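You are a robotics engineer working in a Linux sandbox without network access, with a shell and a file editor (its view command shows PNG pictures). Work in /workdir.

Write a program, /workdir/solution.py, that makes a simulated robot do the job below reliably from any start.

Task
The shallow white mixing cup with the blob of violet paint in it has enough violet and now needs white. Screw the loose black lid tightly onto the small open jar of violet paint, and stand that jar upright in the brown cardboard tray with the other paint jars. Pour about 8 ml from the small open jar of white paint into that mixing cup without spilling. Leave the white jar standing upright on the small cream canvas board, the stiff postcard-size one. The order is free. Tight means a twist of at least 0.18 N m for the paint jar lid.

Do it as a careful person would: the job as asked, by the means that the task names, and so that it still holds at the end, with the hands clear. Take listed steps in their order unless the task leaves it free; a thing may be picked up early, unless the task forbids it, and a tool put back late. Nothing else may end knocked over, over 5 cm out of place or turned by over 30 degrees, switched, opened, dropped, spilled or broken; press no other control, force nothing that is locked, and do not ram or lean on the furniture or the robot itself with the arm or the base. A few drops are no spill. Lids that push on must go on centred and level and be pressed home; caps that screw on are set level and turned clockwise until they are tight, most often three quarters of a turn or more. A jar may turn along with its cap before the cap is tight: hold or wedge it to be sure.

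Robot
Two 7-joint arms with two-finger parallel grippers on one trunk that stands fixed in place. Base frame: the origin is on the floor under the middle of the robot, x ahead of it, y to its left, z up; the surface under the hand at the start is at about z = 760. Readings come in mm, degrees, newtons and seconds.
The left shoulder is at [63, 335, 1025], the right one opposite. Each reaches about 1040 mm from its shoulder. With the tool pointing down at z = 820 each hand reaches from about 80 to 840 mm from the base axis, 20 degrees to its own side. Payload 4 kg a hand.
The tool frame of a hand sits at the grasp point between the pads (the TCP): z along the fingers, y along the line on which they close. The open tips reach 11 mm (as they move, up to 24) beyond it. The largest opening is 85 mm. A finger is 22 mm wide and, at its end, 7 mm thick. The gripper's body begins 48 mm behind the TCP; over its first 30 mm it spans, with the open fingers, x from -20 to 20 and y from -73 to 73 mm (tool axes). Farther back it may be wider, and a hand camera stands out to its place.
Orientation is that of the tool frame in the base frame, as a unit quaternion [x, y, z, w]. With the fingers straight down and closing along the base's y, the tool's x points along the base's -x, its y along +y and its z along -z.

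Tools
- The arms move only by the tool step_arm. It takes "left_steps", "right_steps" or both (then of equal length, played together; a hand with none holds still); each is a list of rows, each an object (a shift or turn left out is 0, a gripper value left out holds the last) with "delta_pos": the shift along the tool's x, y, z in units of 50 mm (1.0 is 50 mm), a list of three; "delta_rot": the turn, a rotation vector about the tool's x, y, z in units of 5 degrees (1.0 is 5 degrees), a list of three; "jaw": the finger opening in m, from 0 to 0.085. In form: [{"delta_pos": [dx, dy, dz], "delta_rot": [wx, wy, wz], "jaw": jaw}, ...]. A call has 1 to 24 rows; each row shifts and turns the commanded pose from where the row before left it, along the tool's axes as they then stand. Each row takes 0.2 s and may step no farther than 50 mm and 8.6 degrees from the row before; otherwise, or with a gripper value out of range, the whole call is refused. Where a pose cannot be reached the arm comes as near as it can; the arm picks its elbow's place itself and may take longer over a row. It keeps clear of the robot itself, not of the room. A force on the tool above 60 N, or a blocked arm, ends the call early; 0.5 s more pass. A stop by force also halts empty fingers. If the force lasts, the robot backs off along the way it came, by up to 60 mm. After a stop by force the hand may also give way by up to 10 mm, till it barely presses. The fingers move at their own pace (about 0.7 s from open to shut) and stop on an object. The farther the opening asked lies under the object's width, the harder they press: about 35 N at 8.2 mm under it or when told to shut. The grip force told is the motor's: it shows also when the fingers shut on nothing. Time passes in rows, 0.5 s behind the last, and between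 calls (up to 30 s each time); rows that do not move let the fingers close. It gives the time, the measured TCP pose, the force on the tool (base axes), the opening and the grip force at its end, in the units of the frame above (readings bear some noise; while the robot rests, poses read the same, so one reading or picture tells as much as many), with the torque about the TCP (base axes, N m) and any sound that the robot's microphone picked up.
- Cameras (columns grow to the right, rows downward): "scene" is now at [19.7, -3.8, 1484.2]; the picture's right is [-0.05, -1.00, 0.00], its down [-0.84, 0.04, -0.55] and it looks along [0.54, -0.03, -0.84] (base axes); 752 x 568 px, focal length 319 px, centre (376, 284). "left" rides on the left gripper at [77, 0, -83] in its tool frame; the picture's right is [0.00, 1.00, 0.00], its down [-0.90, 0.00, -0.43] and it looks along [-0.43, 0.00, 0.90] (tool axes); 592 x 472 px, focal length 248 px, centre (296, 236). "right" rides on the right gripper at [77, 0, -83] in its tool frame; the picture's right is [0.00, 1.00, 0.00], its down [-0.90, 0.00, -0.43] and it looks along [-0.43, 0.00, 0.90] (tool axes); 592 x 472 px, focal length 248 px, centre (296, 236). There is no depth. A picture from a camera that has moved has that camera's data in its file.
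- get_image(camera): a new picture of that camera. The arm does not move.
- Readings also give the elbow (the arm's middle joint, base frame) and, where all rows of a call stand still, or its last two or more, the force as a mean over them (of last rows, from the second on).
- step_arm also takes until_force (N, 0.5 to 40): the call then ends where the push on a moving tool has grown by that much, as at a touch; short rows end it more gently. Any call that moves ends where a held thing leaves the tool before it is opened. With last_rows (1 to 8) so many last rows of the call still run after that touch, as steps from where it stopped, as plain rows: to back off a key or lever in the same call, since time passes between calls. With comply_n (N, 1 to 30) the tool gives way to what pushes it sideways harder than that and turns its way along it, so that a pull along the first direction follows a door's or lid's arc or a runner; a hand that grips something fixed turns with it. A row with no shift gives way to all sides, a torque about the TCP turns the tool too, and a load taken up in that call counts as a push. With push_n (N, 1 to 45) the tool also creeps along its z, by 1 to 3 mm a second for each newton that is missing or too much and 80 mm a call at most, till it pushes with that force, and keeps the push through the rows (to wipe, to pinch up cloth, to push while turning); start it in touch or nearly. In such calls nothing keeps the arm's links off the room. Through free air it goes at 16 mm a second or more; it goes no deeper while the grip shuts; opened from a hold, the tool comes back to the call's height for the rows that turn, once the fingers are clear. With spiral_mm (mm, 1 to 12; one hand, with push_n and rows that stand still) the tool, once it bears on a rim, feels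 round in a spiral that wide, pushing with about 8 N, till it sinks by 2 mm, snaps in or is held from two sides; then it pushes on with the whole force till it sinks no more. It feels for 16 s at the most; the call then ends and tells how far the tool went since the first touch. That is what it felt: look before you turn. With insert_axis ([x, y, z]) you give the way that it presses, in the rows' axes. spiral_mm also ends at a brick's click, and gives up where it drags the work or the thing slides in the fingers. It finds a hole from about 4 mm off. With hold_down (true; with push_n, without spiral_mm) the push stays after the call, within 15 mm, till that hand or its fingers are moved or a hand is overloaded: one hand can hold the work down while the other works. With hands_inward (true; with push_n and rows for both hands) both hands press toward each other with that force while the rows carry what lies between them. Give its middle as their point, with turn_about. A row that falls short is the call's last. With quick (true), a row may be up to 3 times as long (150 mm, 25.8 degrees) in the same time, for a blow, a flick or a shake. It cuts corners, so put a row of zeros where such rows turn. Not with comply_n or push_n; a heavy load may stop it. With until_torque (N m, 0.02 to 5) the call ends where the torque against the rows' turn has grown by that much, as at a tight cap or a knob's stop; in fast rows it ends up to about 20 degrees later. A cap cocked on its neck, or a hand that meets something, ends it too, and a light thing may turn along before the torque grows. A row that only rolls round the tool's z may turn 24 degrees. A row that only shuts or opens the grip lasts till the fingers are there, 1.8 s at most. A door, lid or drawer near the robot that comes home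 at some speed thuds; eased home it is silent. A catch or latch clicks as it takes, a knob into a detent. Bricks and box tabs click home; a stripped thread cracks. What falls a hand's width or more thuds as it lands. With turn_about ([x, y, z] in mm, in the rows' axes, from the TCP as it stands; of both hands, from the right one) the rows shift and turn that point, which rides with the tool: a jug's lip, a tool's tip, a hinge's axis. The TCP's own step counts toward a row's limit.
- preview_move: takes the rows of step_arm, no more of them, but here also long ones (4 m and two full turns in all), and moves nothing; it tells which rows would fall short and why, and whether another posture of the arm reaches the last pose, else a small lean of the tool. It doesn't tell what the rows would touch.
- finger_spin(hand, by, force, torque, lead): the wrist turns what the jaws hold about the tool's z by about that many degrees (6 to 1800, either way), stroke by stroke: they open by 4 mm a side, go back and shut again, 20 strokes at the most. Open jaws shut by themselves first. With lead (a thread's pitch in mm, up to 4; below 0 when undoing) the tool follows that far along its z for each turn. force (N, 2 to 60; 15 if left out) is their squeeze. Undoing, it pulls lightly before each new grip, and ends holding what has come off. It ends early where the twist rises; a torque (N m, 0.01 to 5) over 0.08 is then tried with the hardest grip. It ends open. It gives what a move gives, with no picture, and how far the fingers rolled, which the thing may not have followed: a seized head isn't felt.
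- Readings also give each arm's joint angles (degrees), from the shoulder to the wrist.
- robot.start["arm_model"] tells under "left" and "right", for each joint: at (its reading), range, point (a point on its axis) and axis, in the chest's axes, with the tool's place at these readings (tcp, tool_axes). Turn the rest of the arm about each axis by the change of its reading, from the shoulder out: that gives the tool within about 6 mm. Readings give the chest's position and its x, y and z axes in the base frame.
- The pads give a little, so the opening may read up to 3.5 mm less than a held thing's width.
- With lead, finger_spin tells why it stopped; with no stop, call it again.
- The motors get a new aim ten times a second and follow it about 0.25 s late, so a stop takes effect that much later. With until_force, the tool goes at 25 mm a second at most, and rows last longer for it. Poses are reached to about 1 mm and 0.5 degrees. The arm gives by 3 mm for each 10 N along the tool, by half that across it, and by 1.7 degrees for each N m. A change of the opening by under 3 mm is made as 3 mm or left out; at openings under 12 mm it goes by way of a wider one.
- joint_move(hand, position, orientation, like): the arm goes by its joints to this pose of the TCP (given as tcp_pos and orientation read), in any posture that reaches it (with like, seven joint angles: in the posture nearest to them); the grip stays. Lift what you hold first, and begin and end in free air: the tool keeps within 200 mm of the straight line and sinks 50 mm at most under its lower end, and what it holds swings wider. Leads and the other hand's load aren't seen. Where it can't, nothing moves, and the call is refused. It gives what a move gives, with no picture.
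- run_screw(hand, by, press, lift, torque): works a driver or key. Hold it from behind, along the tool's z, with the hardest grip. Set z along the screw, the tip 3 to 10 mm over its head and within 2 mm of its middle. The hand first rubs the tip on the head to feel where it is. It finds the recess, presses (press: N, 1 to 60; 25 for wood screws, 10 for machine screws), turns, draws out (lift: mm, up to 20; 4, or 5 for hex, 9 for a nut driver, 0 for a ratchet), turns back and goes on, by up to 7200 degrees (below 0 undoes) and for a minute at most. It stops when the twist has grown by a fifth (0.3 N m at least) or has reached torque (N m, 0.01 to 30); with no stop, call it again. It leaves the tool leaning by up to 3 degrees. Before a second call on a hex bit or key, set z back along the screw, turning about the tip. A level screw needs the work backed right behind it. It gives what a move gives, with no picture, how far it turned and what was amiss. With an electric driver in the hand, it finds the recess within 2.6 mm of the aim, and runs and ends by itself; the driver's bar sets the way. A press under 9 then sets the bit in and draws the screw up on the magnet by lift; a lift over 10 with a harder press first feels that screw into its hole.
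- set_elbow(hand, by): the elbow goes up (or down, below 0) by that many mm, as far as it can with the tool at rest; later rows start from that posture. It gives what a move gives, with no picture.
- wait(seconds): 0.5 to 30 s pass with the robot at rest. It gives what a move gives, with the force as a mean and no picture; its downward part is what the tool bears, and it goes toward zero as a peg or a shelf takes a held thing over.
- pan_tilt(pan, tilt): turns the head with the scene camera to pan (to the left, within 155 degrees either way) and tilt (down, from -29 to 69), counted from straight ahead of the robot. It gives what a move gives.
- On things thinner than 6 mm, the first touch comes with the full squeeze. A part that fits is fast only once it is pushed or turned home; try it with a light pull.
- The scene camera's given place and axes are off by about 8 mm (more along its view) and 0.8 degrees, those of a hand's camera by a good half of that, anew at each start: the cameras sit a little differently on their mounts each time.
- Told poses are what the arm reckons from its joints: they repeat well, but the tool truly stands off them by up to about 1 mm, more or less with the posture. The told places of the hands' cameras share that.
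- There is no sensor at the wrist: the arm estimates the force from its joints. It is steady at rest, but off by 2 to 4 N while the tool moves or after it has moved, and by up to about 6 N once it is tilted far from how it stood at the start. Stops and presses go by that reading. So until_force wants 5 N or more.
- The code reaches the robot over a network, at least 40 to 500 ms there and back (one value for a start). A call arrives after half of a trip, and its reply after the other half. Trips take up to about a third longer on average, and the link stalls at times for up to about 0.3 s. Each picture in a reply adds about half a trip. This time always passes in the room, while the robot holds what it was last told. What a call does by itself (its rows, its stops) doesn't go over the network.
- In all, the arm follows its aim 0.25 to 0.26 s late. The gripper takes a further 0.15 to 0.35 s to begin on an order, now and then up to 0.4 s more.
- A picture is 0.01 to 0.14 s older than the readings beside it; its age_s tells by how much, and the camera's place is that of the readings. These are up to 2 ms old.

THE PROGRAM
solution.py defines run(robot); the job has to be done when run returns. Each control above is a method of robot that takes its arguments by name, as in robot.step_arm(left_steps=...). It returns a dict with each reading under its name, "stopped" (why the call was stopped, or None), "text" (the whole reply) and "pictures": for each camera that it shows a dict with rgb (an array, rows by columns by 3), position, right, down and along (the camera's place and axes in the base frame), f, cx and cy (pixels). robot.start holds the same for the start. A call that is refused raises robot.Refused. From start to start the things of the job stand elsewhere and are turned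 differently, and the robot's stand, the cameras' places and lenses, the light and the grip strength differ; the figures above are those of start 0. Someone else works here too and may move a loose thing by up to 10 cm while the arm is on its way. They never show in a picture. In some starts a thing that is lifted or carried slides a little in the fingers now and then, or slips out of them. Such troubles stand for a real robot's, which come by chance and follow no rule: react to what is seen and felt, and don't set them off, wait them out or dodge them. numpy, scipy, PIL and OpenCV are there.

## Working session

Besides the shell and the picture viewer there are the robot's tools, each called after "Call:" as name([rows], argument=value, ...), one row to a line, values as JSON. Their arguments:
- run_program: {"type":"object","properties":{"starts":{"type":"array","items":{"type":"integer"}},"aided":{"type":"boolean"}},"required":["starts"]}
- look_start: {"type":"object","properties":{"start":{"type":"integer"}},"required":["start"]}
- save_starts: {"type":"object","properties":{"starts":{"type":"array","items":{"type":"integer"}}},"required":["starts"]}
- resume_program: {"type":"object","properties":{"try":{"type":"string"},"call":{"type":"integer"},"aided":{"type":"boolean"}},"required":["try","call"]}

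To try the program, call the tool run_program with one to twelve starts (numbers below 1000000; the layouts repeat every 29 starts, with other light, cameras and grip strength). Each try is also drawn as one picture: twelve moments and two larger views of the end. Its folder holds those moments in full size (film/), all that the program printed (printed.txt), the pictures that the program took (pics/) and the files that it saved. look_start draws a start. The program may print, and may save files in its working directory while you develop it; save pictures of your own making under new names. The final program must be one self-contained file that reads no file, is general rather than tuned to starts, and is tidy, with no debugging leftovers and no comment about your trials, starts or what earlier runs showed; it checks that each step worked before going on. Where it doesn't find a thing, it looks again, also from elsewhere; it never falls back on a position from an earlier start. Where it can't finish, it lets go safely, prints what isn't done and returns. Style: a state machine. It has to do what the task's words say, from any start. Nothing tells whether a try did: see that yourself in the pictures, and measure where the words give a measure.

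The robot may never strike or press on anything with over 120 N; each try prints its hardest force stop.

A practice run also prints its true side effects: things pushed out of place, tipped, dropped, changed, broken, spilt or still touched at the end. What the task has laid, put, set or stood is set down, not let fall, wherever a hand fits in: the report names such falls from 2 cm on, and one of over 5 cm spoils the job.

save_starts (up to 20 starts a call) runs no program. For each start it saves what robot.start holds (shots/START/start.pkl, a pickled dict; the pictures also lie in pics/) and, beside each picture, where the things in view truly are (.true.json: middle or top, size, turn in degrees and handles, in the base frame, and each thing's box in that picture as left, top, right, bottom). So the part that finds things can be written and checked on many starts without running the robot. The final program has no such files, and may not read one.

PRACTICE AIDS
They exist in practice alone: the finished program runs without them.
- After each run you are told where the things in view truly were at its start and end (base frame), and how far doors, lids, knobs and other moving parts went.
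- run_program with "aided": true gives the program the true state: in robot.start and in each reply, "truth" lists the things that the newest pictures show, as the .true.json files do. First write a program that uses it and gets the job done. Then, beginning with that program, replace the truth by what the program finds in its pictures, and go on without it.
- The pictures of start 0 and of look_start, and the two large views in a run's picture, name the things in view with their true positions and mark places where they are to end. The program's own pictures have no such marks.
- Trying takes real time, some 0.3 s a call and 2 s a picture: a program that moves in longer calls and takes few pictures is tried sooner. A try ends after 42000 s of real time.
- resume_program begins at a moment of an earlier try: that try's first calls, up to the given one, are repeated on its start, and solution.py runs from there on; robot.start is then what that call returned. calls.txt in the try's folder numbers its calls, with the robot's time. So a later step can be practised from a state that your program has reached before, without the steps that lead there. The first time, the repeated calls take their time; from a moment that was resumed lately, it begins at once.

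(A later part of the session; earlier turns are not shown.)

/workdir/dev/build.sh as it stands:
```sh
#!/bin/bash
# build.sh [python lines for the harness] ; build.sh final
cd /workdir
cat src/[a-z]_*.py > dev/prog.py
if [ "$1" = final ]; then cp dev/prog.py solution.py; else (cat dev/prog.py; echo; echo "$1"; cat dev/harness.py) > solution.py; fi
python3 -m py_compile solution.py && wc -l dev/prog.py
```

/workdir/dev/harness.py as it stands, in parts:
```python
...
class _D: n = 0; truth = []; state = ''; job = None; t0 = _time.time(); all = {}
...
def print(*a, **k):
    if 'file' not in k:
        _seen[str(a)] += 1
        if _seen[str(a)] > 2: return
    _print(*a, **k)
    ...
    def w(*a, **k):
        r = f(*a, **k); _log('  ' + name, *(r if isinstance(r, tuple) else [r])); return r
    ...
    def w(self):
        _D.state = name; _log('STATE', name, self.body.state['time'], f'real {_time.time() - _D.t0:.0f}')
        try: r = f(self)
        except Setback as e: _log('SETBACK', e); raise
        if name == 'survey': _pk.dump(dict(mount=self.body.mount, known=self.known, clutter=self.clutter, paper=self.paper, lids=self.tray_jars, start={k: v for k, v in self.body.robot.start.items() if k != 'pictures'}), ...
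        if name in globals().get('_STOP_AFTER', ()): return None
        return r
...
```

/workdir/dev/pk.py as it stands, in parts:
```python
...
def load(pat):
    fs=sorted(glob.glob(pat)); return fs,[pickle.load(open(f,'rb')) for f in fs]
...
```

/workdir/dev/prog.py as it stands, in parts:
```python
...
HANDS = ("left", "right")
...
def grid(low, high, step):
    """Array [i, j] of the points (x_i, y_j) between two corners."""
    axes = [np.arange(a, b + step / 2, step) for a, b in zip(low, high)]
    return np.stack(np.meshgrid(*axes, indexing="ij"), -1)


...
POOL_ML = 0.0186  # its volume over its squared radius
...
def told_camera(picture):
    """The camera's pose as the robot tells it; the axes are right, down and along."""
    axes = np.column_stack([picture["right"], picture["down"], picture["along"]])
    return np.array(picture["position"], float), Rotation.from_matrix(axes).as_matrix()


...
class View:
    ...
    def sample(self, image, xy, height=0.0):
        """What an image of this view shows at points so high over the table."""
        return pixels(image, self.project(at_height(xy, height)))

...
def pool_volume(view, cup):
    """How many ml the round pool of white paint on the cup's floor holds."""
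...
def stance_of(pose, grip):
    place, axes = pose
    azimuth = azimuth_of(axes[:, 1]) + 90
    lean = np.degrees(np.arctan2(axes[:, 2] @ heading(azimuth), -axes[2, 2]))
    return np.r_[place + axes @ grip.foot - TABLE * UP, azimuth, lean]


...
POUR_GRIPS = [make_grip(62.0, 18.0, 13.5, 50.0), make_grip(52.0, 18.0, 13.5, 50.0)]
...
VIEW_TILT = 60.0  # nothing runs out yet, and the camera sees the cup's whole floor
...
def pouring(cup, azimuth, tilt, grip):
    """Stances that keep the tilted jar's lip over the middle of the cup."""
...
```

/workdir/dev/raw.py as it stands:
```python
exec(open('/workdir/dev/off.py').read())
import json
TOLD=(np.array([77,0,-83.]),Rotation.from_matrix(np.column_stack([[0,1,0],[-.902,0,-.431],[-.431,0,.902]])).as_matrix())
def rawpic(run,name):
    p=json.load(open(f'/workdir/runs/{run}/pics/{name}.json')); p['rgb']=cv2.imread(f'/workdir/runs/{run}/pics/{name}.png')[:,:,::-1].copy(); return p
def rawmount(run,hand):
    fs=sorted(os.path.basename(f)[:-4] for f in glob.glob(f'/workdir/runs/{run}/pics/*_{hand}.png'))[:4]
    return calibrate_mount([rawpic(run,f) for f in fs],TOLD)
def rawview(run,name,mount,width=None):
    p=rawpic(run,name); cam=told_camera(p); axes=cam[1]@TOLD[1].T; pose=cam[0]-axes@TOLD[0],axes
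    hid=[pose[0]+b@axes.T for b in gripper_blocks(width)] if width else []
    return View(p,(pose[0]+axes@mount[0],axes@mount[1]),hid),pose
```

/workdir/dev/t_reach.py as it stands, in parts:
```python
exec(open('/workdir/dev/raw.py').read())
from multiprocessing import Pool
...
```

View /tmp/a.png

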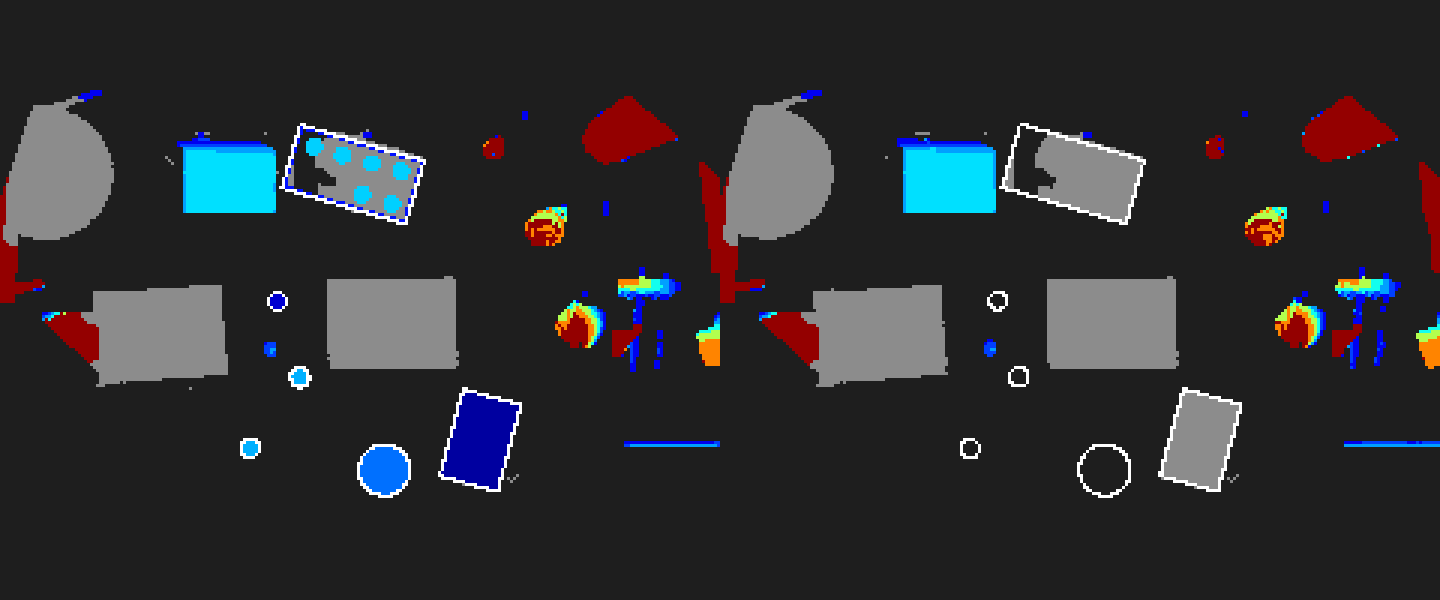

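```bash
cd /workdir && cat > dev/rawpool.py <<'E'
exec(open('/workdir/dev/raw.py').read())
tiles=[]
for path in sorted(glob.glob('/workdir/runs/'+sys.argv[1]+'_*')):
    run=os.path.basename(path); M={h:rawmount(run,h) for h in HANDS}; vols=[]; last=None
    for f in sorted(glob.glob(path+'/pics/*_[lr]*.json')):
        n=os.path.basename(f)[:-5]; p=json.load(open(f)); cam=told_camera(p); axes=cam[1]@TOLD[1].T; pose=cam[0]-axes@TOLD[0],axes
        for g in POUR_GRIPS:
            s=stance_of(pose,g); w=pouring(np.zeros(2),np.array(s[3]),np.array(VIEW_TILT),g)
            if abs(s[4]-w[4])<1.5 and abs(s[2]-w[2])<3:
                v=rawview(run,n,M[n[4:]])[0]; cup=s[:2]-w[:2]; vols.append(round(float(pool_volume(v,cup)),1)); last=v,cup
    print(run,'pool ml after each dip',vols[1:])
    if last:
        v,cup=last; c=grid(cup-55,cup+55,.4); im=np.ascontiguousarray((v.sample(v.rgb,c,3.5)[::-1,::-1,::-1]*255).astype(np.uint8))
        cv2.circle(im,(138,138),int((8/POOL_ML)**.5/.4),(0,0,255),1); cv2.putText(im,run[9:],(5,15),0,.5,(0,255,0),1); tiles.append(im)
while len(tiles)%4: tiles.append(tiles[0]*0)
cv2.imwrite('/tmp/a.png',np.vstack([np.hstack(tiles[i:i+4]) for i in range(0,len(tiles),4)]))
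E
python3 dev/rawpool.py 019
```

```text
019_start1000 pool ml after each dip [3.5, 6.3, 8.2, 9.3]
019_start1001 pool ml after each dip [4.1, 5.5, 7.1, 7.9]
019_start1002 pool ml after each dip [3.3, 5.4, 8.4, 10.2]
019_start1003 pool ml after each dip [3.5, 5.4, 8.0, 8.4]
019_start1004 pool ml after each dip [3.4, 5.6, 7.0, 6.9]
019_start1005 pool ml after each dip [3.6, 5.6, 8.0, 8.2]
019_start1006 pool ml after each dip [3.0, 5.6, 7.9, 8.7]
019_start1007 pool ml after each dip [3.5, 6.2, 7.7, 9.2]
019_start1008 pool ml after each dip [3.0, 5.8, 6.3, 9.8]
019_start1009 pool ml after each dip [3.1, 6.6, 7.9, 9.2]
019_start1010 pool ml after each dip [3.6, 5.4, 7.3, 7.9]
019_start1011 pool ml after each dip [3.5, 6.0, 7.6, 10.0]
```

View /tmp/a.png

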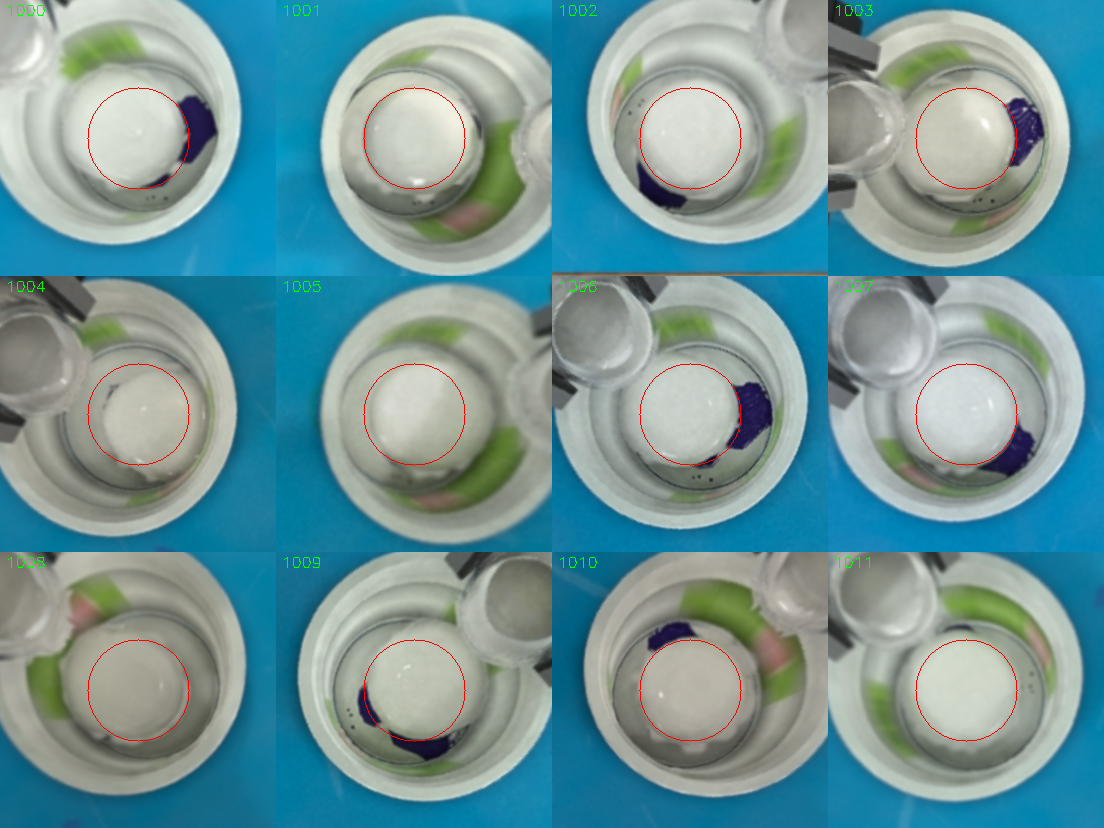

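```bash
cd /workdir && dev/build.sh final && awk 'length>100' solution.py | wc -l && diff dev/final_019.py solution.py | grep -c '^[<>]' && md5sum solution.py
```

```text
1749 dev/prog.py
0
89
d7f1f832b672bc1d21a83dbf8b400643  solution.py
```

Call:
run_program(starts=[1012,1013,1014,1015,1016,1017,1018,1019,1020,1021,1022,1023])

```text
start 1012: the program ran to its end; ended at 398 s after 214 calls; force stops 0; side effects: none; picture: runs/021_start1012/film.png
truly, at the start (base frame, mm): violet paint jar middle [682.0, 157.0, 779.0], turned 35.0 degrees; paint tray top [842.0, 79.0, 761.0], turned -76.0 degrees; white paint jar middle [453.0, 71.0, 779.0], turned -48.0 degrees; mixing cup middle [386.0, 248.0, 775.0], turned -174.0 degrees; postcard-size canvas board middle [232.0, -215.0, 762.0], turned 82.0 degrees; bottle cap middle [520.0, 250.0, 766.0], turned -90.0 degrees; spare mixing cup middle [560.0, -255.0, 775.0], turned -50.0 degrees; paint jar lid middle [600.0, 240.0, 765.0], turned -90.0 degrees; blank drawing sheet middle [545.0, 435.0, 760.0], its own corners [[464.0, 535.0, 760.0], [479.0, 325.0, 760.0], [626.0, 335.0, 760.0], [611.0, 545.0, 760.0]], 100% lying open; grass painting middle [561.0, 50.0, 760.0], its own corners [[487.0, 153.0, 760.0], [490.0, -58.0, 760.0], [638.0, -54.0, 760.0], [637.0, 155.0, 760.0]], 100% lying open; round paintbrush middle [572.0, -350.0, 771.0], turned 0.0 degrees; water jar middle [720.0, -205.0, 804.0], turned -90.0 degrees; fine liner brush middle [571.0, -390.0, 770.0], turned 0.0 degrees
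truly, at the end (base frame, mm): white paint jar middle [234.0, -213.0, 783.0], turned -68.0 degrees; mixing cup middle [386.0, 248.0, 775.0], turned -174.0 degrees; postcard-size canvas board middle [232.0, -215.0, 762.0], turned 82.0 degrees; wide flat paintbrush middle [360.0, -426.0, 764.0], turned -90.0 degrees; sponge middle [530.0, -510.0, 776.0]; fine liner brush middle [571.0, -390.0, 770.0], turned 0.0 degrees; round paintbrush middle [572.0, -350.0, 771.0], turned 0.0 degrees; spare mixing cup middle [560.0, -255.0, 775.0], turned -50.0 degrees; brush rest middle [625.0, -370.0, 770.0], turned -90.0 degrees; grass painting middle [561.0, 50.0, 760.0], its own corners [[487.0, 153.0, 760.0], [490.0, -58.0, 760.0], [638.0, -54.0, 760.0], [637.0, 155.0, 760.0]], 100% lying open
truly, parts that move: desk fan vanes turns from 0 (shut) to 180 (open) degrees: 0 at the start, 0 to 0 on the way, 0 at the end
The job is done.

start 1013: the program ran to its end; ended at 476 s after 262 calls; force stops 0; side effects: none; picture: runs/021_start1013/film.png
truly, at the start (base frame, mm): violet paint jar middle [685.0, -53.0, 779.0], turned 178.0 degrees; paint tray top [804.0, 95.0, 761.0], turned 167.0 degrees; white paint jar middle [533.0, 244.0, 779.0], turned 80.0 degrees; mixing cup middle [318.0, -63.0, 775.0], turned 7.0 degrees; postcard-size canvas board middle [351.0, -224.0, 762.0], turned -52.0 degrees; bottle cap middle [520.0, 200.0, 766.0], turned -90.0 degrees; paint jar lid middle [600.0, 190.0, 765.0], turned -90.0 degrees; blank drawing sheet middle [545.0, 385.0, 760.0], its own corners [[464.0, 485.0, 760.0], [479.0, 275.0, 760.0], [626.0, 285.0, 760.0], [611.0, 495.0, 760.0]], 100% lying open; spare mixing cup middle [560.0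, -305.0, 775.0], turned -50.0 degrees; grass painting middle [561.0, 0.0, 760.0], its own corners [[487.0, 103.0, 760.0], [490.0, -108.0, 760.0], [638.0, -104.0, 760.0], [637.0, 105.0, 760.0]], 100% lying open; paint jar lid middle [737.0, 138.0, 796.0], turned 162.0 degrees; round paintbrush middle [572.0, -400.0, 771.0], turned 0.0 degrees; blue paint jar middle [737.0, 138.0, 781.0], turned 162.0 degrees; water jar middle [720.0, -255.0, 804.0], turned -90.0 degrees; fine liner brush middle [571.0, -440.0, 770.0], turned 0.0 degrees; desk fan vanes middle [793.0, 538.0, 1025.0], turned to 0.0 degrees (shut 0.0, open 180.0)
truly, at the end (base frame, mm): violet paint jar middle [750.0, 91.0, 781.0], turned 110.0 degrees; white paint jar middle [353.0, -222.0, 783.0], turned 38.0 degrees; mixing cup middle [318.0, -63.0, 775.0], turned 7.0 degrees; postcard-size canvas board middle [351.0, -224.0, 762.0], turned -52.0 degrees; wide flat paintbrush middle [360.0, -476.0, 764.0], turned -90.0 degrees; spare mixing cup middle [560.0, -305.0, 775.0], turned -50.0 degrees; sponge middle [530.0, -560.0, 776.0]; grass painting middle [561.0, 0.0, 760.0], its own corners [[487.0, 103.0, 760.0], [490.0, -108.0, 760.0], [638.0, -104.0, 760.0], [637.0, 105.0, 760.0]], 100% lying open; fine liner brush middle [571.0, -440.0, 770.0], turned 0.0 degrees; round paintbrush middle [572.0, -400.0, 771.0], turned 0.0 degrees; brush rest middle [625.0, -420.0, 770.0], turned -90.0 degrees; water jar middle [720.0, -255.0, 804.0], turned -90.0 degrees; bottle cap middle [520.0, 200.0, 766.0], turned -90.0 degrees
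truly, parts that move: desk fan vanes turns from 0 (shut) to 180 (open) degrees: 0 at the start, 0 to 0 on the way, 0 at the end
The job is done.

start 1014: the program ran to its end; ended at 399 s after 221 calls; force stops 0; side effects: none; picture: runs/021_start1014/film.png
truly, at the start (base frame, mm): violet paint jar middle [554.0, -61.0, 779.0], turned 43.0 degrees; paint tray top [831.0, 34.0, 761.0], turned 113.0 degrees; white paint jar middle [508.0, 282.0, 779.0], turned 96.0 degrees; mixing cup middle [336.0, 128.0, 775.0], turned 128.0 degrees; postcard-size canvas board middle [308.0, -294.0, 762.0], turned -89.0 degrees; bottle cap middle [570.0, 250.0, 766.0], turned -90.0 degrees; spare mixing cup middle [610.0, -255.0, 775.0], turned -50.0 degrees; paint jar lid middle [650.0, 240.0, 765.0], turned -90.0 degrees; grass painting middle [611.0, 49.0, 760.0], its own corners [[537.0, 153.0, 760.0], [540.0, -58.0, 760.0], [688.0, -55.0, 760.0], [687.0, 155.0, 760.0]], 100% lying open; round paintbrush middle [622.0, -350.0, 771.0], turned 0.0 degrees; wide flat paintbrush middle [410.0, -426.0, 764.0], turned -90.0 degrees; fine liner brush middle [620.0, -390.0, 770.0], turned 0.0 degrees; blank drawing sheet middle [595.0, 435.0, 760.0], its own corners [[514.0, 534.0, 760.0], [529.0, 325.0, 760.0], [676.0, 335.0, 760.0], [662.0, 545.0, 760.0]], 100% lying open
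truly, at the end (base frame, mm): violet paint jar middle [799.0, 76.0, 781.0], turned 26.0 degrees; white paint jar middle [309.0, -296.0, 783.0], turned 76.0 degrees; mixing cup middle [336.0, 128.0, 775.0], turned 128.0 degrees; postcard-size canvas board middle [308.0, -294.0, 762.0], turned -89.0 degrees; wide flat paintbrush middle [410.0, -426.0, 764.0], turned -90.0 degrees; sponge middle [580.0, -510.0, 776.0]; spare paint drawer middle [453.0, -330.0, 656.0], slid to 0.0 (shut 0.0, open 320.0); round paintbrush middle [622.0, -350.0, 771.0], turned 0.0 degrees; fine liner brush middle [620.0, -390.0, 770.0], turned 0.0 degrees; brush rest middle [675.0, -370.0, 770.0], turned -90.0 degrees
truly, parts that move: spare paint drawer slides from 0 (shut) to 320 (open) mm: 0 at the start, 0 to 0 on the way, 0 at the end
The job is done.

start 1015: the program ran to its end; ended at 669 s after 306 calls; force stops 0; side effects: none; picture: runs/021_start1015/film.png
truly, at the start (base frame, mm): violet paint jar middle [644.0, -135.0, 779.0], turned 71.0 degrees; paint tray top [829.0, 162.0, 761.0], turned -7.0 degrees; white paint jar middle [263.0, 264.0, 779.0], turned 4.0 degrees; mixing cup middle [269.0, 165.0, 775.0], turned 144.0 degrees; postcard-size canvas board middle [264.0, -59.0, 762.0], turned -98.0 degrees; grass painting middle [561.0, 49.0, 760.0], its own corners [[487.0, 153.0, 760.0], [490.0, -58.0, 760.0], [638.0, -55.0, 760.0], [637.0, 155.0, 760.0]], 100% lying open; spare mixing cup middle [560.0, -255.0, 775.0], turned -50.0 degrees; bottle cap middle [520.0, 250.0, 766.0], turned -90.0 degrees; paint jar lid middle [600.0, 240.0, 765.0], turned -90.0 degrees; blank drawing sheet middle [545.0, 435.0, 760.0], its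 own corners [[464.0, 534.0, 760.0], [479.0, 325.0, 760.0], [626.0, 335.0, 760.0], [612.0, 545.0, 760.0]], 100% lying open; water jar middle [720.0, -205.0, 804.0], turned -90.0 degrees; round paintbrush middle [572.0, -350.0, 771.0], turned 0.0 degrees; water bottle cap middle [850.0, -120.0, 867.0], turned -90.0 degrees; fine liner brush middle [570.0, -390.0, 770.0], turned 0.0 degrees
truly, at the end (base frame, mm): violet paint jar middle [869.0, 172.0, 781.0], turned 143.0 degrees; paint tray top [829.0, 162.0, 761.0], turned -7.0 degrees; white paint jar middle [267.0, -58.0, 783.0], turned 15.0 degrees; mixing cup middle [269.0, 165.0, 775.0], turned 144.0 degrees; postcard-size canvas board middle [264.0, -59.0, 762.0], turned -98.0 degrees; wide flat paintbrush middle [360.0, -426.0, 764.0], turned -90.0 degrees; sponge middle [530.0, -510.0, 776.0]; fine liner brush middle [570.0, -390.0, 770.0], turned 0.0 degrees; grass painting middle [561.0, 49.0, 760.0], its own corners [[487.0, 153.0, 760.0], [490.0, -58.0, 760.0], [638.0, -55.0, 760.0], [637.0, 155.0, 760.0]], 100% lying open; round paintbrush middle [572.0, -350.0, 771.0], turned 0.0 degrees; brush rest middle [625.0, -370.0, 770.0], turned -90.0 degrees; spare mixing cup middle [560.0, -255.0, 775.0], turned -50.0 degrees; bottle cap middle [520.0, 250.0, 766.0], turned -90.0 degrees
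truly, parts that move: desk fan vanes turns from 0 (shut) to 180 (open) degrees: 0 at the start, 0 to 0 on the way, 0 at the end
Setback: the capped violet jar slipped out of the right hand.
Setback: there is no clear way to handle the white jar.
The job is done.

start 1016: the program ran to its end; ended at 433 s after 207 calls; force stops 0; side effects: none; picture: runs/021_start1016/film.png
truly, at the start (base frame, mm): violet paint jar middle [654.0, 82.0, 779.0], turned 160.0 degrees; white paint jar middle [476.0, -131.0, 779.0], turned 73.0 degrees; mixing cup middle [482.0, 20.0, 775.0], turned 18.0 degrees; postcard-size canvas board middle [311.0, 11.0, 762.0], turned 138.0 degrees; bottle cap middle [570.0, 200.0, 766.0], turned -90.0 degrees; spare mixing cup middle [610.0, -305.0, 775.0], turned -50.0 degrees; blank drawing sheet middle [595.0, 385.0, 760.0], its own corners [[514.0, 484.0, 760.0], [529.0, 275.0, 760.0], [676.0, 285.0, 760.0], [662.0, 495.0, 760.0]], 100% lying open; paint jar lid middle [650.0, 190.0, 765.0], turned -90.0 degrees; round paintbrush middle [622.0, -400.0, 771.0], turned 0.0 degrees; grass painting middle [611.0, -1.0, 760.0], its own corners [[537.0, 103.0, 760.0], [540.0, -108.0, 760.0], [688.0, -105.0, 760.0], [687.0, 105.0, 760.0]], 100% lying open; water jar middle [770.0, -255.0, 804.0], turned -90.0 degrees; fine liner brush middle [620.0, -440.0, 770.0], turned 0.0 degrees; brush rest middle [675.0, -420.0, 770.0], turned -90.0 degrees; pen drawer middle [454.0, 380.0, 656.0], slid to 0.0 (shut 0.0, open 320.0); wide flat paintbrush middle [410.0, -476.0, 764.0], turned -90.0 degrees; paint jar lid middle [768.0, 102.0, 796.0], turned -21.0 degrees
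truly, at the end (base frame, mm): violet paint jar middle [887.0, 20.0, 781.0], turned 140.0 degrees; white paint jar middle [312.0, 11.0, 783.0], turned 79.0 degrees; mixing cup middle [482.0, 20.0, 775.0], turned 18.0 degrees; postcard-size canvas board middle [311.0, 11.0, 762.0], turned 138.0 degrees; wide flat paintbrush middle [410.0, -476.0, 764.0], turned -90.0 degrees; sponge middle [580.0, -560.0, 776.0]; grass painting middle [610.0, -1.0, 760.0], its own corners [[537.0, 103.0, 760.0], [538.0, -108.0, 760.0], [685.0, -106.0, 760.0], [687.0, 103.0, 760.0]], 100% lying open; fine liner brush middle [620.0, -440.0, 770.0], turned 0.0 degrees; round paintbrush middle [622.0, -400.0, 771.0], turned 0.0 degrees; spare mixing cup middle [610.0, -305.0, 775.0], turned -50.0 degrees; spare paint drawer middle [453.0, -380.0, 656.0], slid to 0.0 (shut 0.0, open 320.0); brush rest middle [675.0, -420.0, 770.0], turned -90.0 degrees; paint jar lid middle [738.0, 57.0, 796.0], turned -25.0 degrees; green paint jar middle [738.0, 57.0, 781.0], turned -25.0 degrees
truly, parts that move: pen drawer slides from 0 (shut) to 320 (open) mm: 0 at the start, 0 to 0 on the way, 0 at the end; spare paint drawer slides from 0 (shut) to 320 (open) mm: 0 at the start, 0 to 0 on the way, 0 at the end
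The job is done.

start 1017: the program ran to its end; ended at 507 s after 232 calls; force stops 0; side effects: none; picture: runs/021_start1017/film.png
truly, at the start (base frame, mm): violet paint jar middle [453.0, 170.0, 779.0], turned 96.0 degrees; paint tray top [847.0, -37.0, 761.0], turned -7.0 degrees; white paint jar middle [222.0, 227.0, 779.0], turned 114.0 degrees; mixing cup middle [351.0, -42.0, 775.0], turned 77.0 degrees; postcard-size canvas board middle [263.0, -174.0, 762.0], turned -18.0 degrees; bottle cap middle [520.0, 200.0, 766.0], turned -90.0 degrees; blank drawing sheet middle [545.0, 385.0, 760.0], its own corners [[464.0, 484.0, 760.0], [479.0, 275.0, 760.0], [626.0, 285.0, 760.0], [612.0, 495.0, 760.0]], 100% lying open; paint jar lid middle [600.0, 190.0, 765.0], turned -90.0 degrees; grass painting middle [561.0, -1.0, 760.0], its own corners [[487.0, 103.0, 760.0], [490.0, -108.0, 760.0], [638.0, -105.0, 760.0], [637.0, 105.0, 760.0]], 100% lying open; spare mixing cup middle [560.0, -305.0, 775.0], turned -50.0 degrees; wide bottle cap middle [778.0, 268.0, 768.0], turned -50.0 degrees; bottle cap middle [778.0, 315.0, 768.0], turned -90.0 degrees; small bottle cap middle [778.0, 221.0, 769.0], turned -10.0 degrees; desk fan vanes middle [793.0, 537.0, 1025.0], turned to 0.0 degrees (shut 0.0, open 180.0); cap tub middle [800.0, 270.0, 775.0], turned -90.0 degrees; water jar middle [720.0, -255.0, 804.0], turned -90.0 degrees
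truly, at the end (base frame, mm): violet paint jar middle [915.0, -28.0, 781.0], turned 131.0 degrees; paint tray top [847.0, -37.0, 761.0], turned -7.0 degrees; white paint jar middle [265.0, -176.0, 783.0], turned 125.0 degrees; mixing cup middle [351.0, -42.0, 775.0], turned 77.0 degrees; postcard-size canvas board middle [263.0, -174.0, 762.0], turned -18.0 degrees; spare mixing cup middle [560.0, -305.0, 775.0], turned -50.0 degrees; blank drawing sheet middle [545.0, 385.0, 760.0], its own corners [[464.0, 484.0, 760.0], [479.0, 275.0, 760.0], [626.0, 285.0, 760.0], [612.0, 495.0, 760.0]], 100% lying open; wide flat paintbrush middle [360.0, -476.0, 764.0], turned -90.0 degrees; pen cap middle [625.0, 593.0, 766.0], turned 5.0 degrees; grass painting middle [561.0, -1.0, 760.0], its own corners [[487.0, 103.0, 760.0], [490.0, -108.0, 760.0], [638.0, -105.0, 760.0], [637.0, 105.0, 760.0]], 100% lying open; sketch pen middle [620.0, 646.0, 765.0], turned 5.0 degrees; desk fan vanes middle [793.0, 537.0, 1025.0], turned to 0.0 degrees (shut 0.0, open 180.0); bottle cap middle [520.0, 200.0, 766.0], turned -90.0 degrees; brush rest middle [625.0, -420.0, 770.0], turned -90.0 degrees; water jar middle [720.0, -255.0, 804.0], turned -90.0 degrees
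truly, parts that move: desk fan vanes turns from 0 (shut) to 180 (open) degrees: 0 at the start, 0 to 0 on the way, 0 at the end
The job is done.

start 1018: the program ran to its end; ended at 430 s after 214 calls; force stops 0; side effects: none; picture: runs/021_start1018/film.png
truly, at the start (base frame, mm): violet paint jar middle [545.0, -82.0, 779.0], turned -94.0 degrees; paint tray top [848.0, 46.0, 761.0], turned -76.0 degrees; white paint jar middle [252.0, 295.0, 779.0], turned -12.0 degrees; mixing cup middle [286.0, -118.0, 775.0], turned -105.0 degrees; postcard-size canvas board middle [389.0, 85.0, 762.0], turned -110.0 degrees; bottle cap middle [570.0, 250.0, 766.0], turned -90.0 degrees; paint jar lid middle [650.0, 240.0, 765.0], turned -90.0 degrees; blank drawing sheet middle [595.0, 435.0, 760.0], its own corners [[514.0, 534.0, 760.0], [529.0, 325.0, 760.0], [676.0, 335.0, 760.0], [662.0, 545.0, 760.0]], 100% lying open; spare mixing cup middle [610.0, -255.0, 775.0], turned -50.0 degrees; grass painting middle [611.0, 49.0, 760.0], its own corners [[537.0, 153.0, 760.0], [540.0, -58.0, 760.0], [688.0, -55.0, 760.0], [687.0, 155.0, 760.0]], 100% lying open; pen drawer middle [454.0, 430.0, 656.0], slid to 0.0 (shut 0.0, open 320.0); round paintbrush middle [622.0, -350.0, 771.0], turned 0.0 degrees; water jar middle [770.0, -205.0, 804.0], turned -90.0 degrees
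truly, at the end (base frame, mm): violet paint jar middle [870.0, 33.0, 781.0], turned -66.0 degrees; paint tray top [848.0, 46.0, 761.0], turned -76.0 degrees; white paint jar middle [389.0, 85.0, 783.0], turned -16.0 degrees; mixing cup middle [286.0, -118.0, 775.0], turned -105.0 degrees; postcard-size canvas board middle [389.0, 85.0, 762.0], turned -110.0 degrees; grass painting middle [611.0, 49.0, 760.0], its own corners [[537.0, 153.0, 760.0], [540.0, -58.0, 760.0], [688.0, -55.0, 760.0], [687.0, 155.0, 760.0]], 100% lying open; bottle cap middle [570.0, 250.0, 766.0], turned -90.0 degrees; blank drawing sheet middle [595.0, 435.0, 760.0], its own corners [[514.0, 534.0, 760.0], [529.0, 325.0, 760.0], [676.0, 335.0, 760.0], [662.0, 545.0, 760.0]], 100% lying open; pen drawer middle [454.0, 430.0, 656.0], slid to 0.0 (shut 0.0, open 320.0); spare mixing cup middle [610.0, -255.0, 775.0], turned -50.0 degrees; pen cap middle [675.0, 643.0, 766.0], turned 5.0 degrees; paint jar lid middle [803.0, 112.0, 796.0], turned -68.0 degrees; paint jar lid middle [816.0, 63.0, 796.0], turned -90.0 degrees; green paint jar middle [803.0, 112.0, 781.0], turned -68.0 degrees; red paint jar middle [816.0, 63.0, 781.0], turned -90.0 degrees; sketch pen middle [670.0, 696.0, 765.0], turned 5.0 degrees
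truly, parts that move: pen drawer slides from 0 (shut) to 320 (open) mm: 0 at the start, 0 to 0 on the way, 0 at the end; spare paint drawer slides from 0 (shut) to 320 (open) mm: 0 at the start, 0 to 0 on the way, 0 at the end
The job is done.

start 1019: the program ran to its end; ended at 527 s after 265 calls; force stops 0; side effects: none; picture: runs/021_start1019/film.png
truly, at the start (base frame, mm): violet paint jar middle [594.0, -3.0, 779.0], turned -78.0 degrees; paint tray top [923.0, 22.0, 761.0], turned 8.0 degrees; white paint jar middle [270.0, 160.0, 779.0], turned -116.0 degrees; mixing cup middle [373.0, 39.0, 775.0], turned -13.0 degrees; postcard-size canvas board middle [352.0, -97.0, 762.0], turned 89.0 degrees; grass painting middle [611.0, -51.0, 760.0], its own corners [[537.0, 53.0, 760.0], [540.0, -158.0, 760.0], [688.0, -155.0, 760.0], [687.0, 55.0, 760.0]], 100% lying open; spare mixing cup middle [610.0, -355.0, 775.0], turned -50.0 degrees; water jar middle [770.0, -305.0, 804.0], turned -90.0 degrees; bottle cap middle [570.0, 150.0, 766.0], turned -90.0 degrees; round paintbrush middle [622.0, -450.0, 771.0], turned 0.0 degrees; fine liner brush middle [620.0, -490.0, 770.0], turned 0.0 degrees; brush rest middle [675.0, -470.0, 770.0], turned -90.0 degrees; paint jar lid middle [650.0, 140.0, 765.0], turned -90.0 degrees; water bottle cap middle [900.0, -220.0, 867.0], turned -90.0 degrees; blank drawing sheet middle [595.0, 335.0, 760.0], its own corners [[514.0, 434.0, 760.0], [529.0, 225.0, 760.0], [676.0, 235.0, 760.0], [662.0, 445.0, 760.0]], 100% lying open; wide flat paintbrush middle [410.0, -526.0, 764.0], turned -90.0 degrees
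truly, at the end (base frame, mm): violet paint jar middle [297.0, 374.0, 779.0], turned -28.0 degrees; white paint jar middle [354.0, -96.0, 783.0], turned -106.0 degrees; mixing cup middle [373.0, 39.0, 775.0], turned -13.0 degrees; postcard-size canvas board middle [352.0, -97.0, 762.0], turned 89.0 degrees; wide flat paintbrush middle [410.0, -526.0, 764.0], turned -90.0 degrees; grass painting middle [609.0, -47.0, 760.0], its own corners [[535.0, 56.0, 760.0], [539.0, -155.0, 760.0], [686.0, -151.0, 760.0], [685.0, 59.0, 760.0]], 100% lying open; bottle cap middle [570.0, 150.0, 766.0], turned -90.0 degrees; sponge middle [580.0, -610.0, 776.0]; fine liner brush middle [620.0, -490.0, 770.0], turned 0.0 degrees; round paintbrush middle [622.0, -450.0, 771.0], turned 0.0 degrees; spare mixing cup middle [610.0, -355.0, 775.0], turned -50.0 degrees; spare paint drawer middle [453.0, -430.0, 656.0], slid to 0.0 (shut 0.0, open 320.0); brush rest middle [675.0, -470.0, 770.0], turned -90.0 degrees
truly, parts that move: spare paint drawer slides from 0 (shut) to 320 (open) mm: 0 at the start, 0 to 0 on the way, 0 at the end; pen drawer slides from 0 (shut) to 320 (open) mm: 0 at the start, 0 to 0 on the way, 0 at the end
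Setback: the tray is not where it was.
The job is done.

start 1020: the program ran to its end; ended at 462 s after 244 calls; force stops 0; side effects: none; picture: runs/021_start1020/film.png
truly, at the start (base frame, mm): violet paint jar middle [499.0, -175.0, 779.0], turned 90.0 degrees; paint tray top [783.0, 56.0, 761.0], turned -90.0 degrees; white paint jar middle [279.0, 186.0, 779.0], turned 108.0 degrees; mixing cup middle [416.0, 71.0, 775.0], turned 171.0 degrees; postcard-size canvas board middle [295.0, -213.0, 762.0], turned 154.0 degrees; bottle cap middle [520.0, 200.0, 766.0], turned -90.0 degrees; paint jar lid middle [600.0, 190.0, 765.0], turned -90.0 degrees; spare mixing cup middle [560.0, -305.0, 775.0], turned -50.0 degrees; blank drawing sheet middle [545.0, 385.0, 760.0], its own corners [[464.0, 484.0, 760.0], [479.0, 275.0, 760.0], [626.0, 285.0, 760.0], [612.0, 495.0, 760.0]], 100% lying open; grass painting middle [561.0, -1.0, 760.0], its own corners [[487.0, 103.0, 760.0], [490.0, -108.0, 760.0], [638.0, -105.0, 760.0], [637.0, 105.0, 760.0]], 100% lying open; round paintbrush middle [572.0, -400.0, 771.0], turned 0.0 degrees
truly, at the end (base frame, mm): white paint jar middle [299.0, -212.0, 783.0], turned 127.0 degrees; mixing cup middle [416.0, 71.0, 775.0], turned 171.0 degrees; postcard-size canvas board middle [295.0, -213.0, 762.0], turned 154.0 degrees; wide flat paintbrush middle [360.0, -476.0, 764.0], turned -90.0 degrees; sponge middle [530.0, -560.0, 776.0]; fine liner brush middle [570.0, -440.0, 770.0], turned 0.0 degrees; spare mixing cup middle [560.0, -305.0, 775.0], turned -50.0 degrees; round paintbrush middle [572.0, -400.0, 771.0], turned 0.0 degrees; grass painting middle [561.0, -1.0, 760.0],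 its own corners [[487.0, 103.0, 760.0], [490.0, -108.0, 760.0], [638.0, -105.0, 760.0], [637.0, 105.0, 760.0]], 100% lying open; brush rest middle [625.0, -420.0, 770.0], turned -90.0 degrees; water jar middle [720.0, -255.0, 804.0], turned -90.0 degrees
truly, parts that move: desk fan vanes turns from 0 (shut) to 180 (open) degrees: 0 at the start, 0 to 0 on the way, 0 at the end
The job is done.

start 1021: the program ran to its end; ended at 480 s after 242 calls; force stops 0; side effects: none; picture: runs/021_start1021/film.png
truly, at the start (base frame, mm): violet paint jar middle [456.0, 106.0, 779.0], turned -175.0 degrees; paint tray top [845.0, -57.0, 761.0], turned -38.0 degrees; white paint jar middle [424.0, 185.0, 779.0], turned 7.0 degrees; mixing cup middle [268.0, -96.0, 775.0], turned -17.0 degrees; postcard-size canvas board middle [389.0, -293.0, 762.0], turned -6.0 degrees; bottle cap middle [520.0, 150.0, 766.0], turned -90.0 degrees; paint jar lid middle [600.0, 140.0, 765.0], turned -90.0 degrees; grass painting middle [561.0, -51.0, 760.0], its own corners [[487.0, 53.0, 760.0], [490.0, -158.0, 760.0], [638.0, -155.0, 760.0], [637.0, 55.0, 760.0]], 100% lying open; blank drawing sheet middle [545.0, 335.0, 760.0], its own corners [[464.0, 434.0, 760.0], [479.0, 225.0, 760.0], [626.0, 235.0, 760.0], [612.0, 445.0, 760.0]], 100% lying open; spare mixing cup middle [560.0, -355.0, 775.0], turned -50.0 degrees; water jar middle [720.0, -305.0, 804.0], turned -90.0 degrees; small bottle cap middle [778.0, 171.0, 769.0], turned -10.0 degrees; wide bottle cap middle [778.0, 218.0, 768.0], turned -50.0 degrees; paint jar lid middle [769.0, -32.0, 796.0], turned -30.0 degrees
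truly, at the end (base frame, mm): violet paint jar middle [912.0, -83.0, 781.0], turned 137.0 degrees; white paint jar middle [389.0, -294.0, 783.0], turned 49.0 degrees; mixing cup middle [268.0, -96.0, 775.0], turned -17.0 degrees; postcard-size canvas board middle [389.0, -293.0, 762.0], turned -6.0 degrees; spare mixing cup middle [560.0, -355.0, 775.0], turned -50.0 degrees; wide flat paintbrush middle [360.0, -526.0, 764.0], turned -90.0 degrees; round paintbrush middle [572.0, -450.0, 771.0], turned 0.0 degrees; fine liner brush middle [570.0, -490.0, 770.0], turned 0.0 degrees; brush rest middle [625.0, -470.0, 770.0], turned -90.0 degrees; sponge middle [530.0, -610.0, 776.0]; blank drawing sheet middle [545.0, 335.0, 760.0], its own corners [[464.0, 434.0, 760.0], [479.0, 225.0, 760.0], [626.0, 235.0, 760.0], [612.0, 445.0, 760.0]], 100% lying open; water jar middle [720.0, -305.0, 804.0], turned -90.0 degrees; pen cap middle [625.0, 543.0, 766.0], turned 5.0 degrees; sketch pen middle [620.0, 596.0, 765.0], turned 5.0 degrees; grass painting middle [561.0, -51.0, 760.0], its own corners [[487.0, 53.0, 760.0], [490.0, -158.0, 760.0], [638.0, -155.0, 760.0], [637.0, 55.0, 760.0]], 100% lying open; desk fan vanes middle [793.0, 487.0, 1025.0], turned to 0.0 degrees (shut 0.0, open 180.0)
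truly, parts that move: desk fan vanes turns from 0 (shut) to 180 (open) degrees: 0 at the start, 0 to 0 on the way, 0 at the end
The job is done.

start 1022: the program ran to its end; ended at 407 s after 226 calls; force stops 0; side effects: none; picture: runs/021_start1022/film.png
truly, at the start (base frame, mm): violet paint jar middle [485.0, -162.0, 779.0], turned 114.0 degrees; paint tray top [810.0, 42.0, 761.0], turned -87.0 degrees; white paint jar middle [345.0, 96.0, 779.0], turned -74.0 degrees; mixing cup middle [309.0, -57.0, 775.0], turned -145.0 degrees; postcard-size canvas board middle [322.0, -244.0, 762.0], turned 72.0 degrees; bottle cap middle [520.0, 200.0, 766.0], turned -90.0 degrees; paint jar lid middle [600.0, 190.0, 765.0], turned -90.0 degrees; spare mixing cup middle [560.0, -305.0, 775.0], turned -50.0 degrees; blank drawing sheet middle [545.0, 385.0, 760.0], its own corners [[464.0, 484.0, 760.0], [479.0, 275.0, 760.0], [626.0, 285.0, 760.0], [612.0, 495.0, 760.0]], 100% lying open; round paintbrush middle [572.0, -400.0, 771.0], turned 0.0 degrees; fine liner brush middle [570.0, -440.0, 770.0], turned 0.0 degrees; water jar middle [720.0, -255.0, 804.0], turned -90.0 degrees; brush rest middle [625.0, -420.0, 770.0], turned -90.0 degrees; grass painting middle [561.0, -1.0, 760.0], its own corners [[487.0, 103.0, 760.0], [490.0, -108.0, 760.0], [638.0, -105.0, 760.0], [637.0, 105.0, 760.0]], 100% lying open; wide flat paintbrush middle [360.0, -476.0, 764.0], turned -90.0 degrees; small bottle cap middle [778.0, 221.0, 769.0], turned -10.0 degrees
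truly, at the end (base frame, mm): violet paint jar middle [835.0, -31.0, 781.0], turned 132.0 degrees; paint tray top [810.0, 42.0, 761.0], turned -87.0 degrees; white paint jar middle [320.0, -246.0, 783.0], turned -95.0 degrees; mixing cup middle [309.0, -57.0, 775.0], turned -145.0 degrees; postcard-size canvas board middle [322.0, -244.0, 762.0], turned 72.0 degrees; wide flat paintbrush middle [360.0, -476.0, 764.0], turned -90.0 degrees; spare mixing cup middle [560.0, -305.0, 775.0], turned -50.0 degrees; sponge middle [530.0, -560.0, 776.0]; fine liner brush middle [570.0, -440.0, 770.0], turned 0.0 degrees; round paintbrush middle [572.0, -400.0, 771.0], turned 0.0 degrees; grass painting middle [561.0, -1.0, 760.0], its own corners [[487.0, 103.0, 760.0], [490.0, -108.0, 760.0], [638.0, -105.0, 760.0], [637.0, 105.0, 760.0]], 100% lying open; brush rest middle [625.0, -420.0, 770.0], turned -90.0 degrees; water jar middle [720.0, -255.0, 804.0], turned -90.0 degrees
truly, parts that move: desk fan vanes turns from 0 (shut) to 180 (open) degrees: 0 at the start, 0 to 0 on the way, 0 at the end
The job is done.

start 1023: the program ran to its end; ended at 462 s after 260 calls; force stops 0; side effects: none; picture: runs/021_start1023/film.png
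truly, at the start (base frame, mm): violet paint jar middle [612.0, -227.0, 779.0], turned -90.0 degrees; paint tray top [713.0, -79.0, 761.0], turned 90.0 degrees; white paint jar middle [409.0, 173.0, 779.0], turned -42.0 degrees; mixing cup middle [435.0, 28.0, 775.0], turned -97.0 degrees; postcard-size canvas board middle [356.0, -327.0, 762.0], turned -102.0 degrees; spare mixing cup middle [560.0, -355.0, 775.0], turned -50.0 degrees; bottle cap middle [520.0, 150.0, 766.0], turned -90.0 degrees; paint jar lid middle [600.0, 140.0, 765.0], turned -90.0 degrees; round paintbrush middle [572.0, -450.0, 771.0], turned 0.0 degrees; paint jar lid middle [686.0, -154.0, 796.0], turned 102.0 degrees; water jar middle [720.0, -305.0, 804.0], turned -90.0 degrees; black paint jar middle [686.0, -154.0, 781.0], turned 102.0 degrees; fine liner brush middle [570.0, -490.0, 770.0], turned 0.0 degrees; paint jar lid middle [686.0, -104.0, 796.0], turned 68.0 degrees; grass painting middle [561.0, -51.0, 760.0], its own corners [[487.0, 53.0, 760.0], [490.0, -158.0, 760.0], [638.0, -155.0, 760.0], [637.0, 55.0, 760.0]], 100% lying open; brush rest middle [625.0, -470.0, 770.0], turned -90.0 degrees
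truly, at the end (base frame, mm): violet paint jar middle [699.0, -30.0, 781.0], turned -100.0 degrees; paint tray top [713.0, -79.0, 761.0], turned 90.0 degrees; white paint jar middle [357.0, -326.0, 783.0], turned -62.0 degrees; mixing cup middle [435.0, 28.0, 775.0], turned -97.0 degrees; postcard-size canvas board middle [356.0, -327.0, 762.0], turned -102.0 degrees; spare mixing cup middle [560.0, -355.0, 775.0], turned -50.0 degrees; wide flat paintbrush middle [360.0, -526.0, 764.0], turned -90.0 degrees; round paintbrush middle [572.0, -450.0, 771.0], turned 0.0 degrees; sponge middle [530.0, -610.0, 776.0]; fine liner brush middle [570.0, -490.0, 770.0], turned 0.0 degrees; grass painting middle [561.0, -51.0, 760.0], its own corners [[487.0, 53.0, 760.0], [490.0, -158.0, 760.0], [638.0, -155.0, 760.0], [637.0, 55.0, 760.0]], 100% lying open; brush rest middle [625.0, -470.0, 770.0], turned -90.0 degrees; paint jar lid middle [686.0, -154.0, 796.0], turned 102.0 degrees; water jar middle [720.0, -305.0, 804.0], turned -90.0 degrees; black paint jar middle [686.0, -154.0, 781.0], turned 102.0 degrees; paint jar lid middle [686.0, -104.0, 796.0], turned 68.0 degrees
The job is done.
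```

View /workdir/runs/021_start1019/film.png

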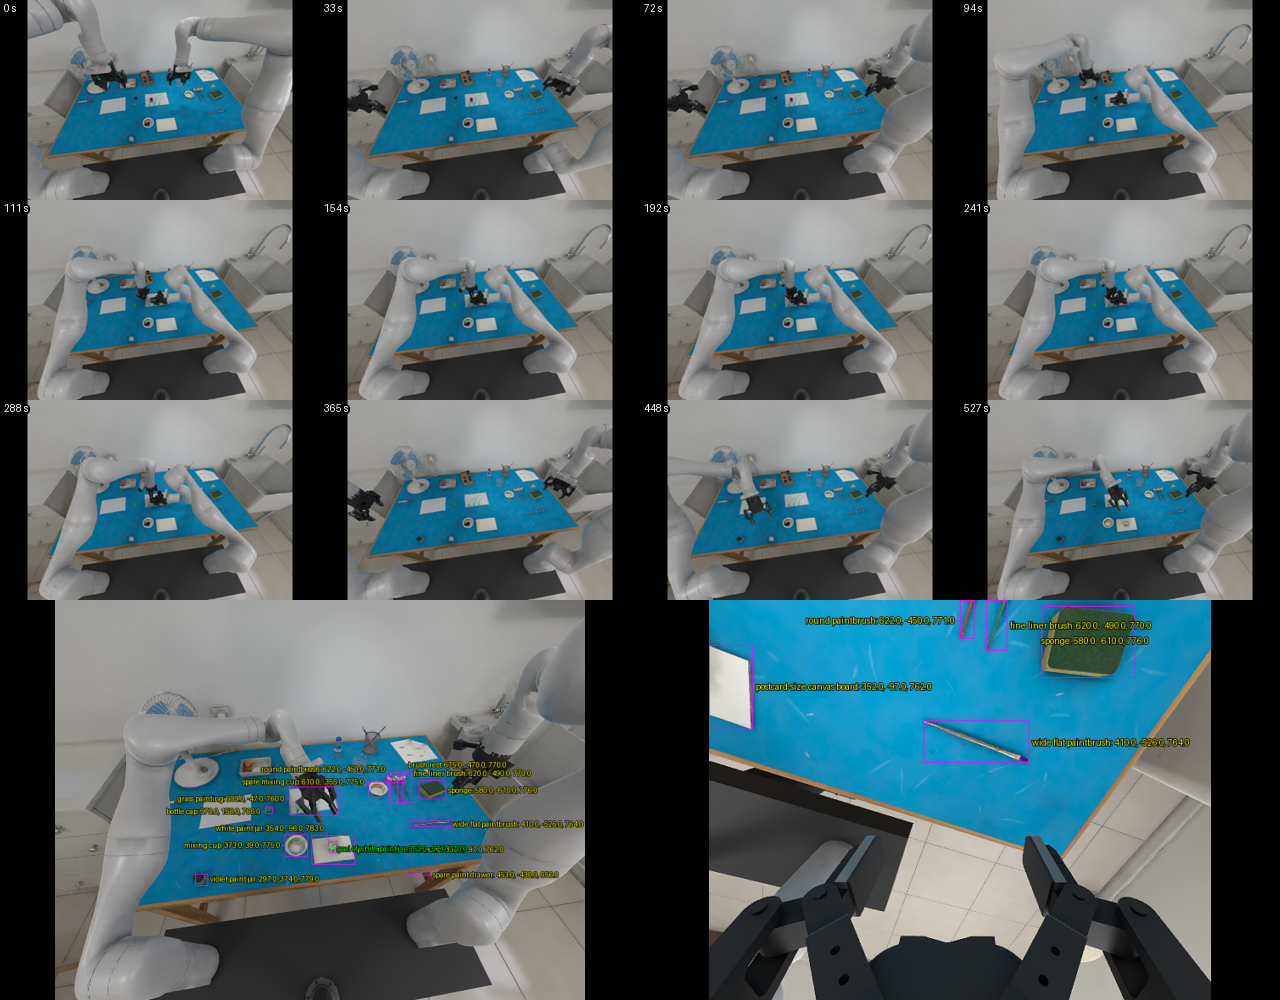

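```bash
cd /workdir && python3 - <<'E'
import json,glob,os
for f in sorted(glob.glob('runs/021_start1019/pics/*_[lr]*.json')):
    p=json.load(open(f)); print(os.path.basename(f)[:5],[round(x) for x in p['position']],end='; ')
E
```

```text
000_l [347, 176, 1205]; 000_r [433, -187, 1115]; 006_l [299, 199, 1131]; 009_l [538, 306, 1114]; 011_l [769, 150, 1116]; 016_r [300, -201, 1130]; 019_r [540, -308, 1113]; 021_r [770, -151, 1116]; 028_r [552, -116, 1054]; 030_r [573, -61, 932]; 036_r [573, -61, 886]; 041_l [721, 125, 1034]; 044_l [722, 125, 888]; 053_l [722, 124, 869]; 066_l [581, 72, 965]; 077_l [582, 72, 965]; 087_l [583, 71, 965]; 162_r [595, -62, 1063]; 164_r [595, -19, 958]; 173_r [597, -18, 910]; 175_r [596, -18, 925]; 177_r [573, 10, 924]; 179_r [552, 39, 925]; 181_r [531, 69, 924]; 183_r [507, 98, 925]; 185_r [486, 126, 925]; 187_r [464, 156, 925]; 189_r [441, 186, 926]; 191_r [418, 216, 925]; 193_r [396, 245, 926]; 195_r [375, 275, 925]; 197_r [352, 304, 926]; 200_r [329, 334, 924]; 202_r [306, 364, 925]; 203_r [306, 364, 926]; 216_l [343, 185, 1101]; 219_l [606, 262, 1083]; 221_l [807, 96, 1087]; 224_r [344, -186, 1100]; 227_r [607, -263, 1083]; 229_r [808, -98, 1085]; 234_l [345, 186, 1062]; 236_l [295, 169, 945]; 241_l [294, 168, 899]; 243_l [293, 169, 913]; 245_l [328, 172, 913]; 247_l [361, 176, 914]; 249_l [392, 179, 913]; 251_l [427, 181, 914]; 253_l [457, 185, 913]; 254_l [457, 185, 914]; 256_l [432, 160, 914]; 258_l [407, 136, 914]; 259_l [407, 136, 914]; 262_l [349, -26, 912]; 266_l [348, -27, 910]; 270_l [347, -26, 911]; 274_l [348, -26, 911]; 279_l [347, -28, 910]; 282_l [406, 137, 913]; 284_l [407, 137, 953]; 286_l [498, -14, 952]; 287_l [498, -14, 952]; 289_l [467, -30, 914]; 291_l [437, -49, 914]; 293_l [407, -65, 914]; 295_l [376, -83, 913]; 296_l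 [377, -83, 913]; 303_l [407, -64, 1062]; 
```

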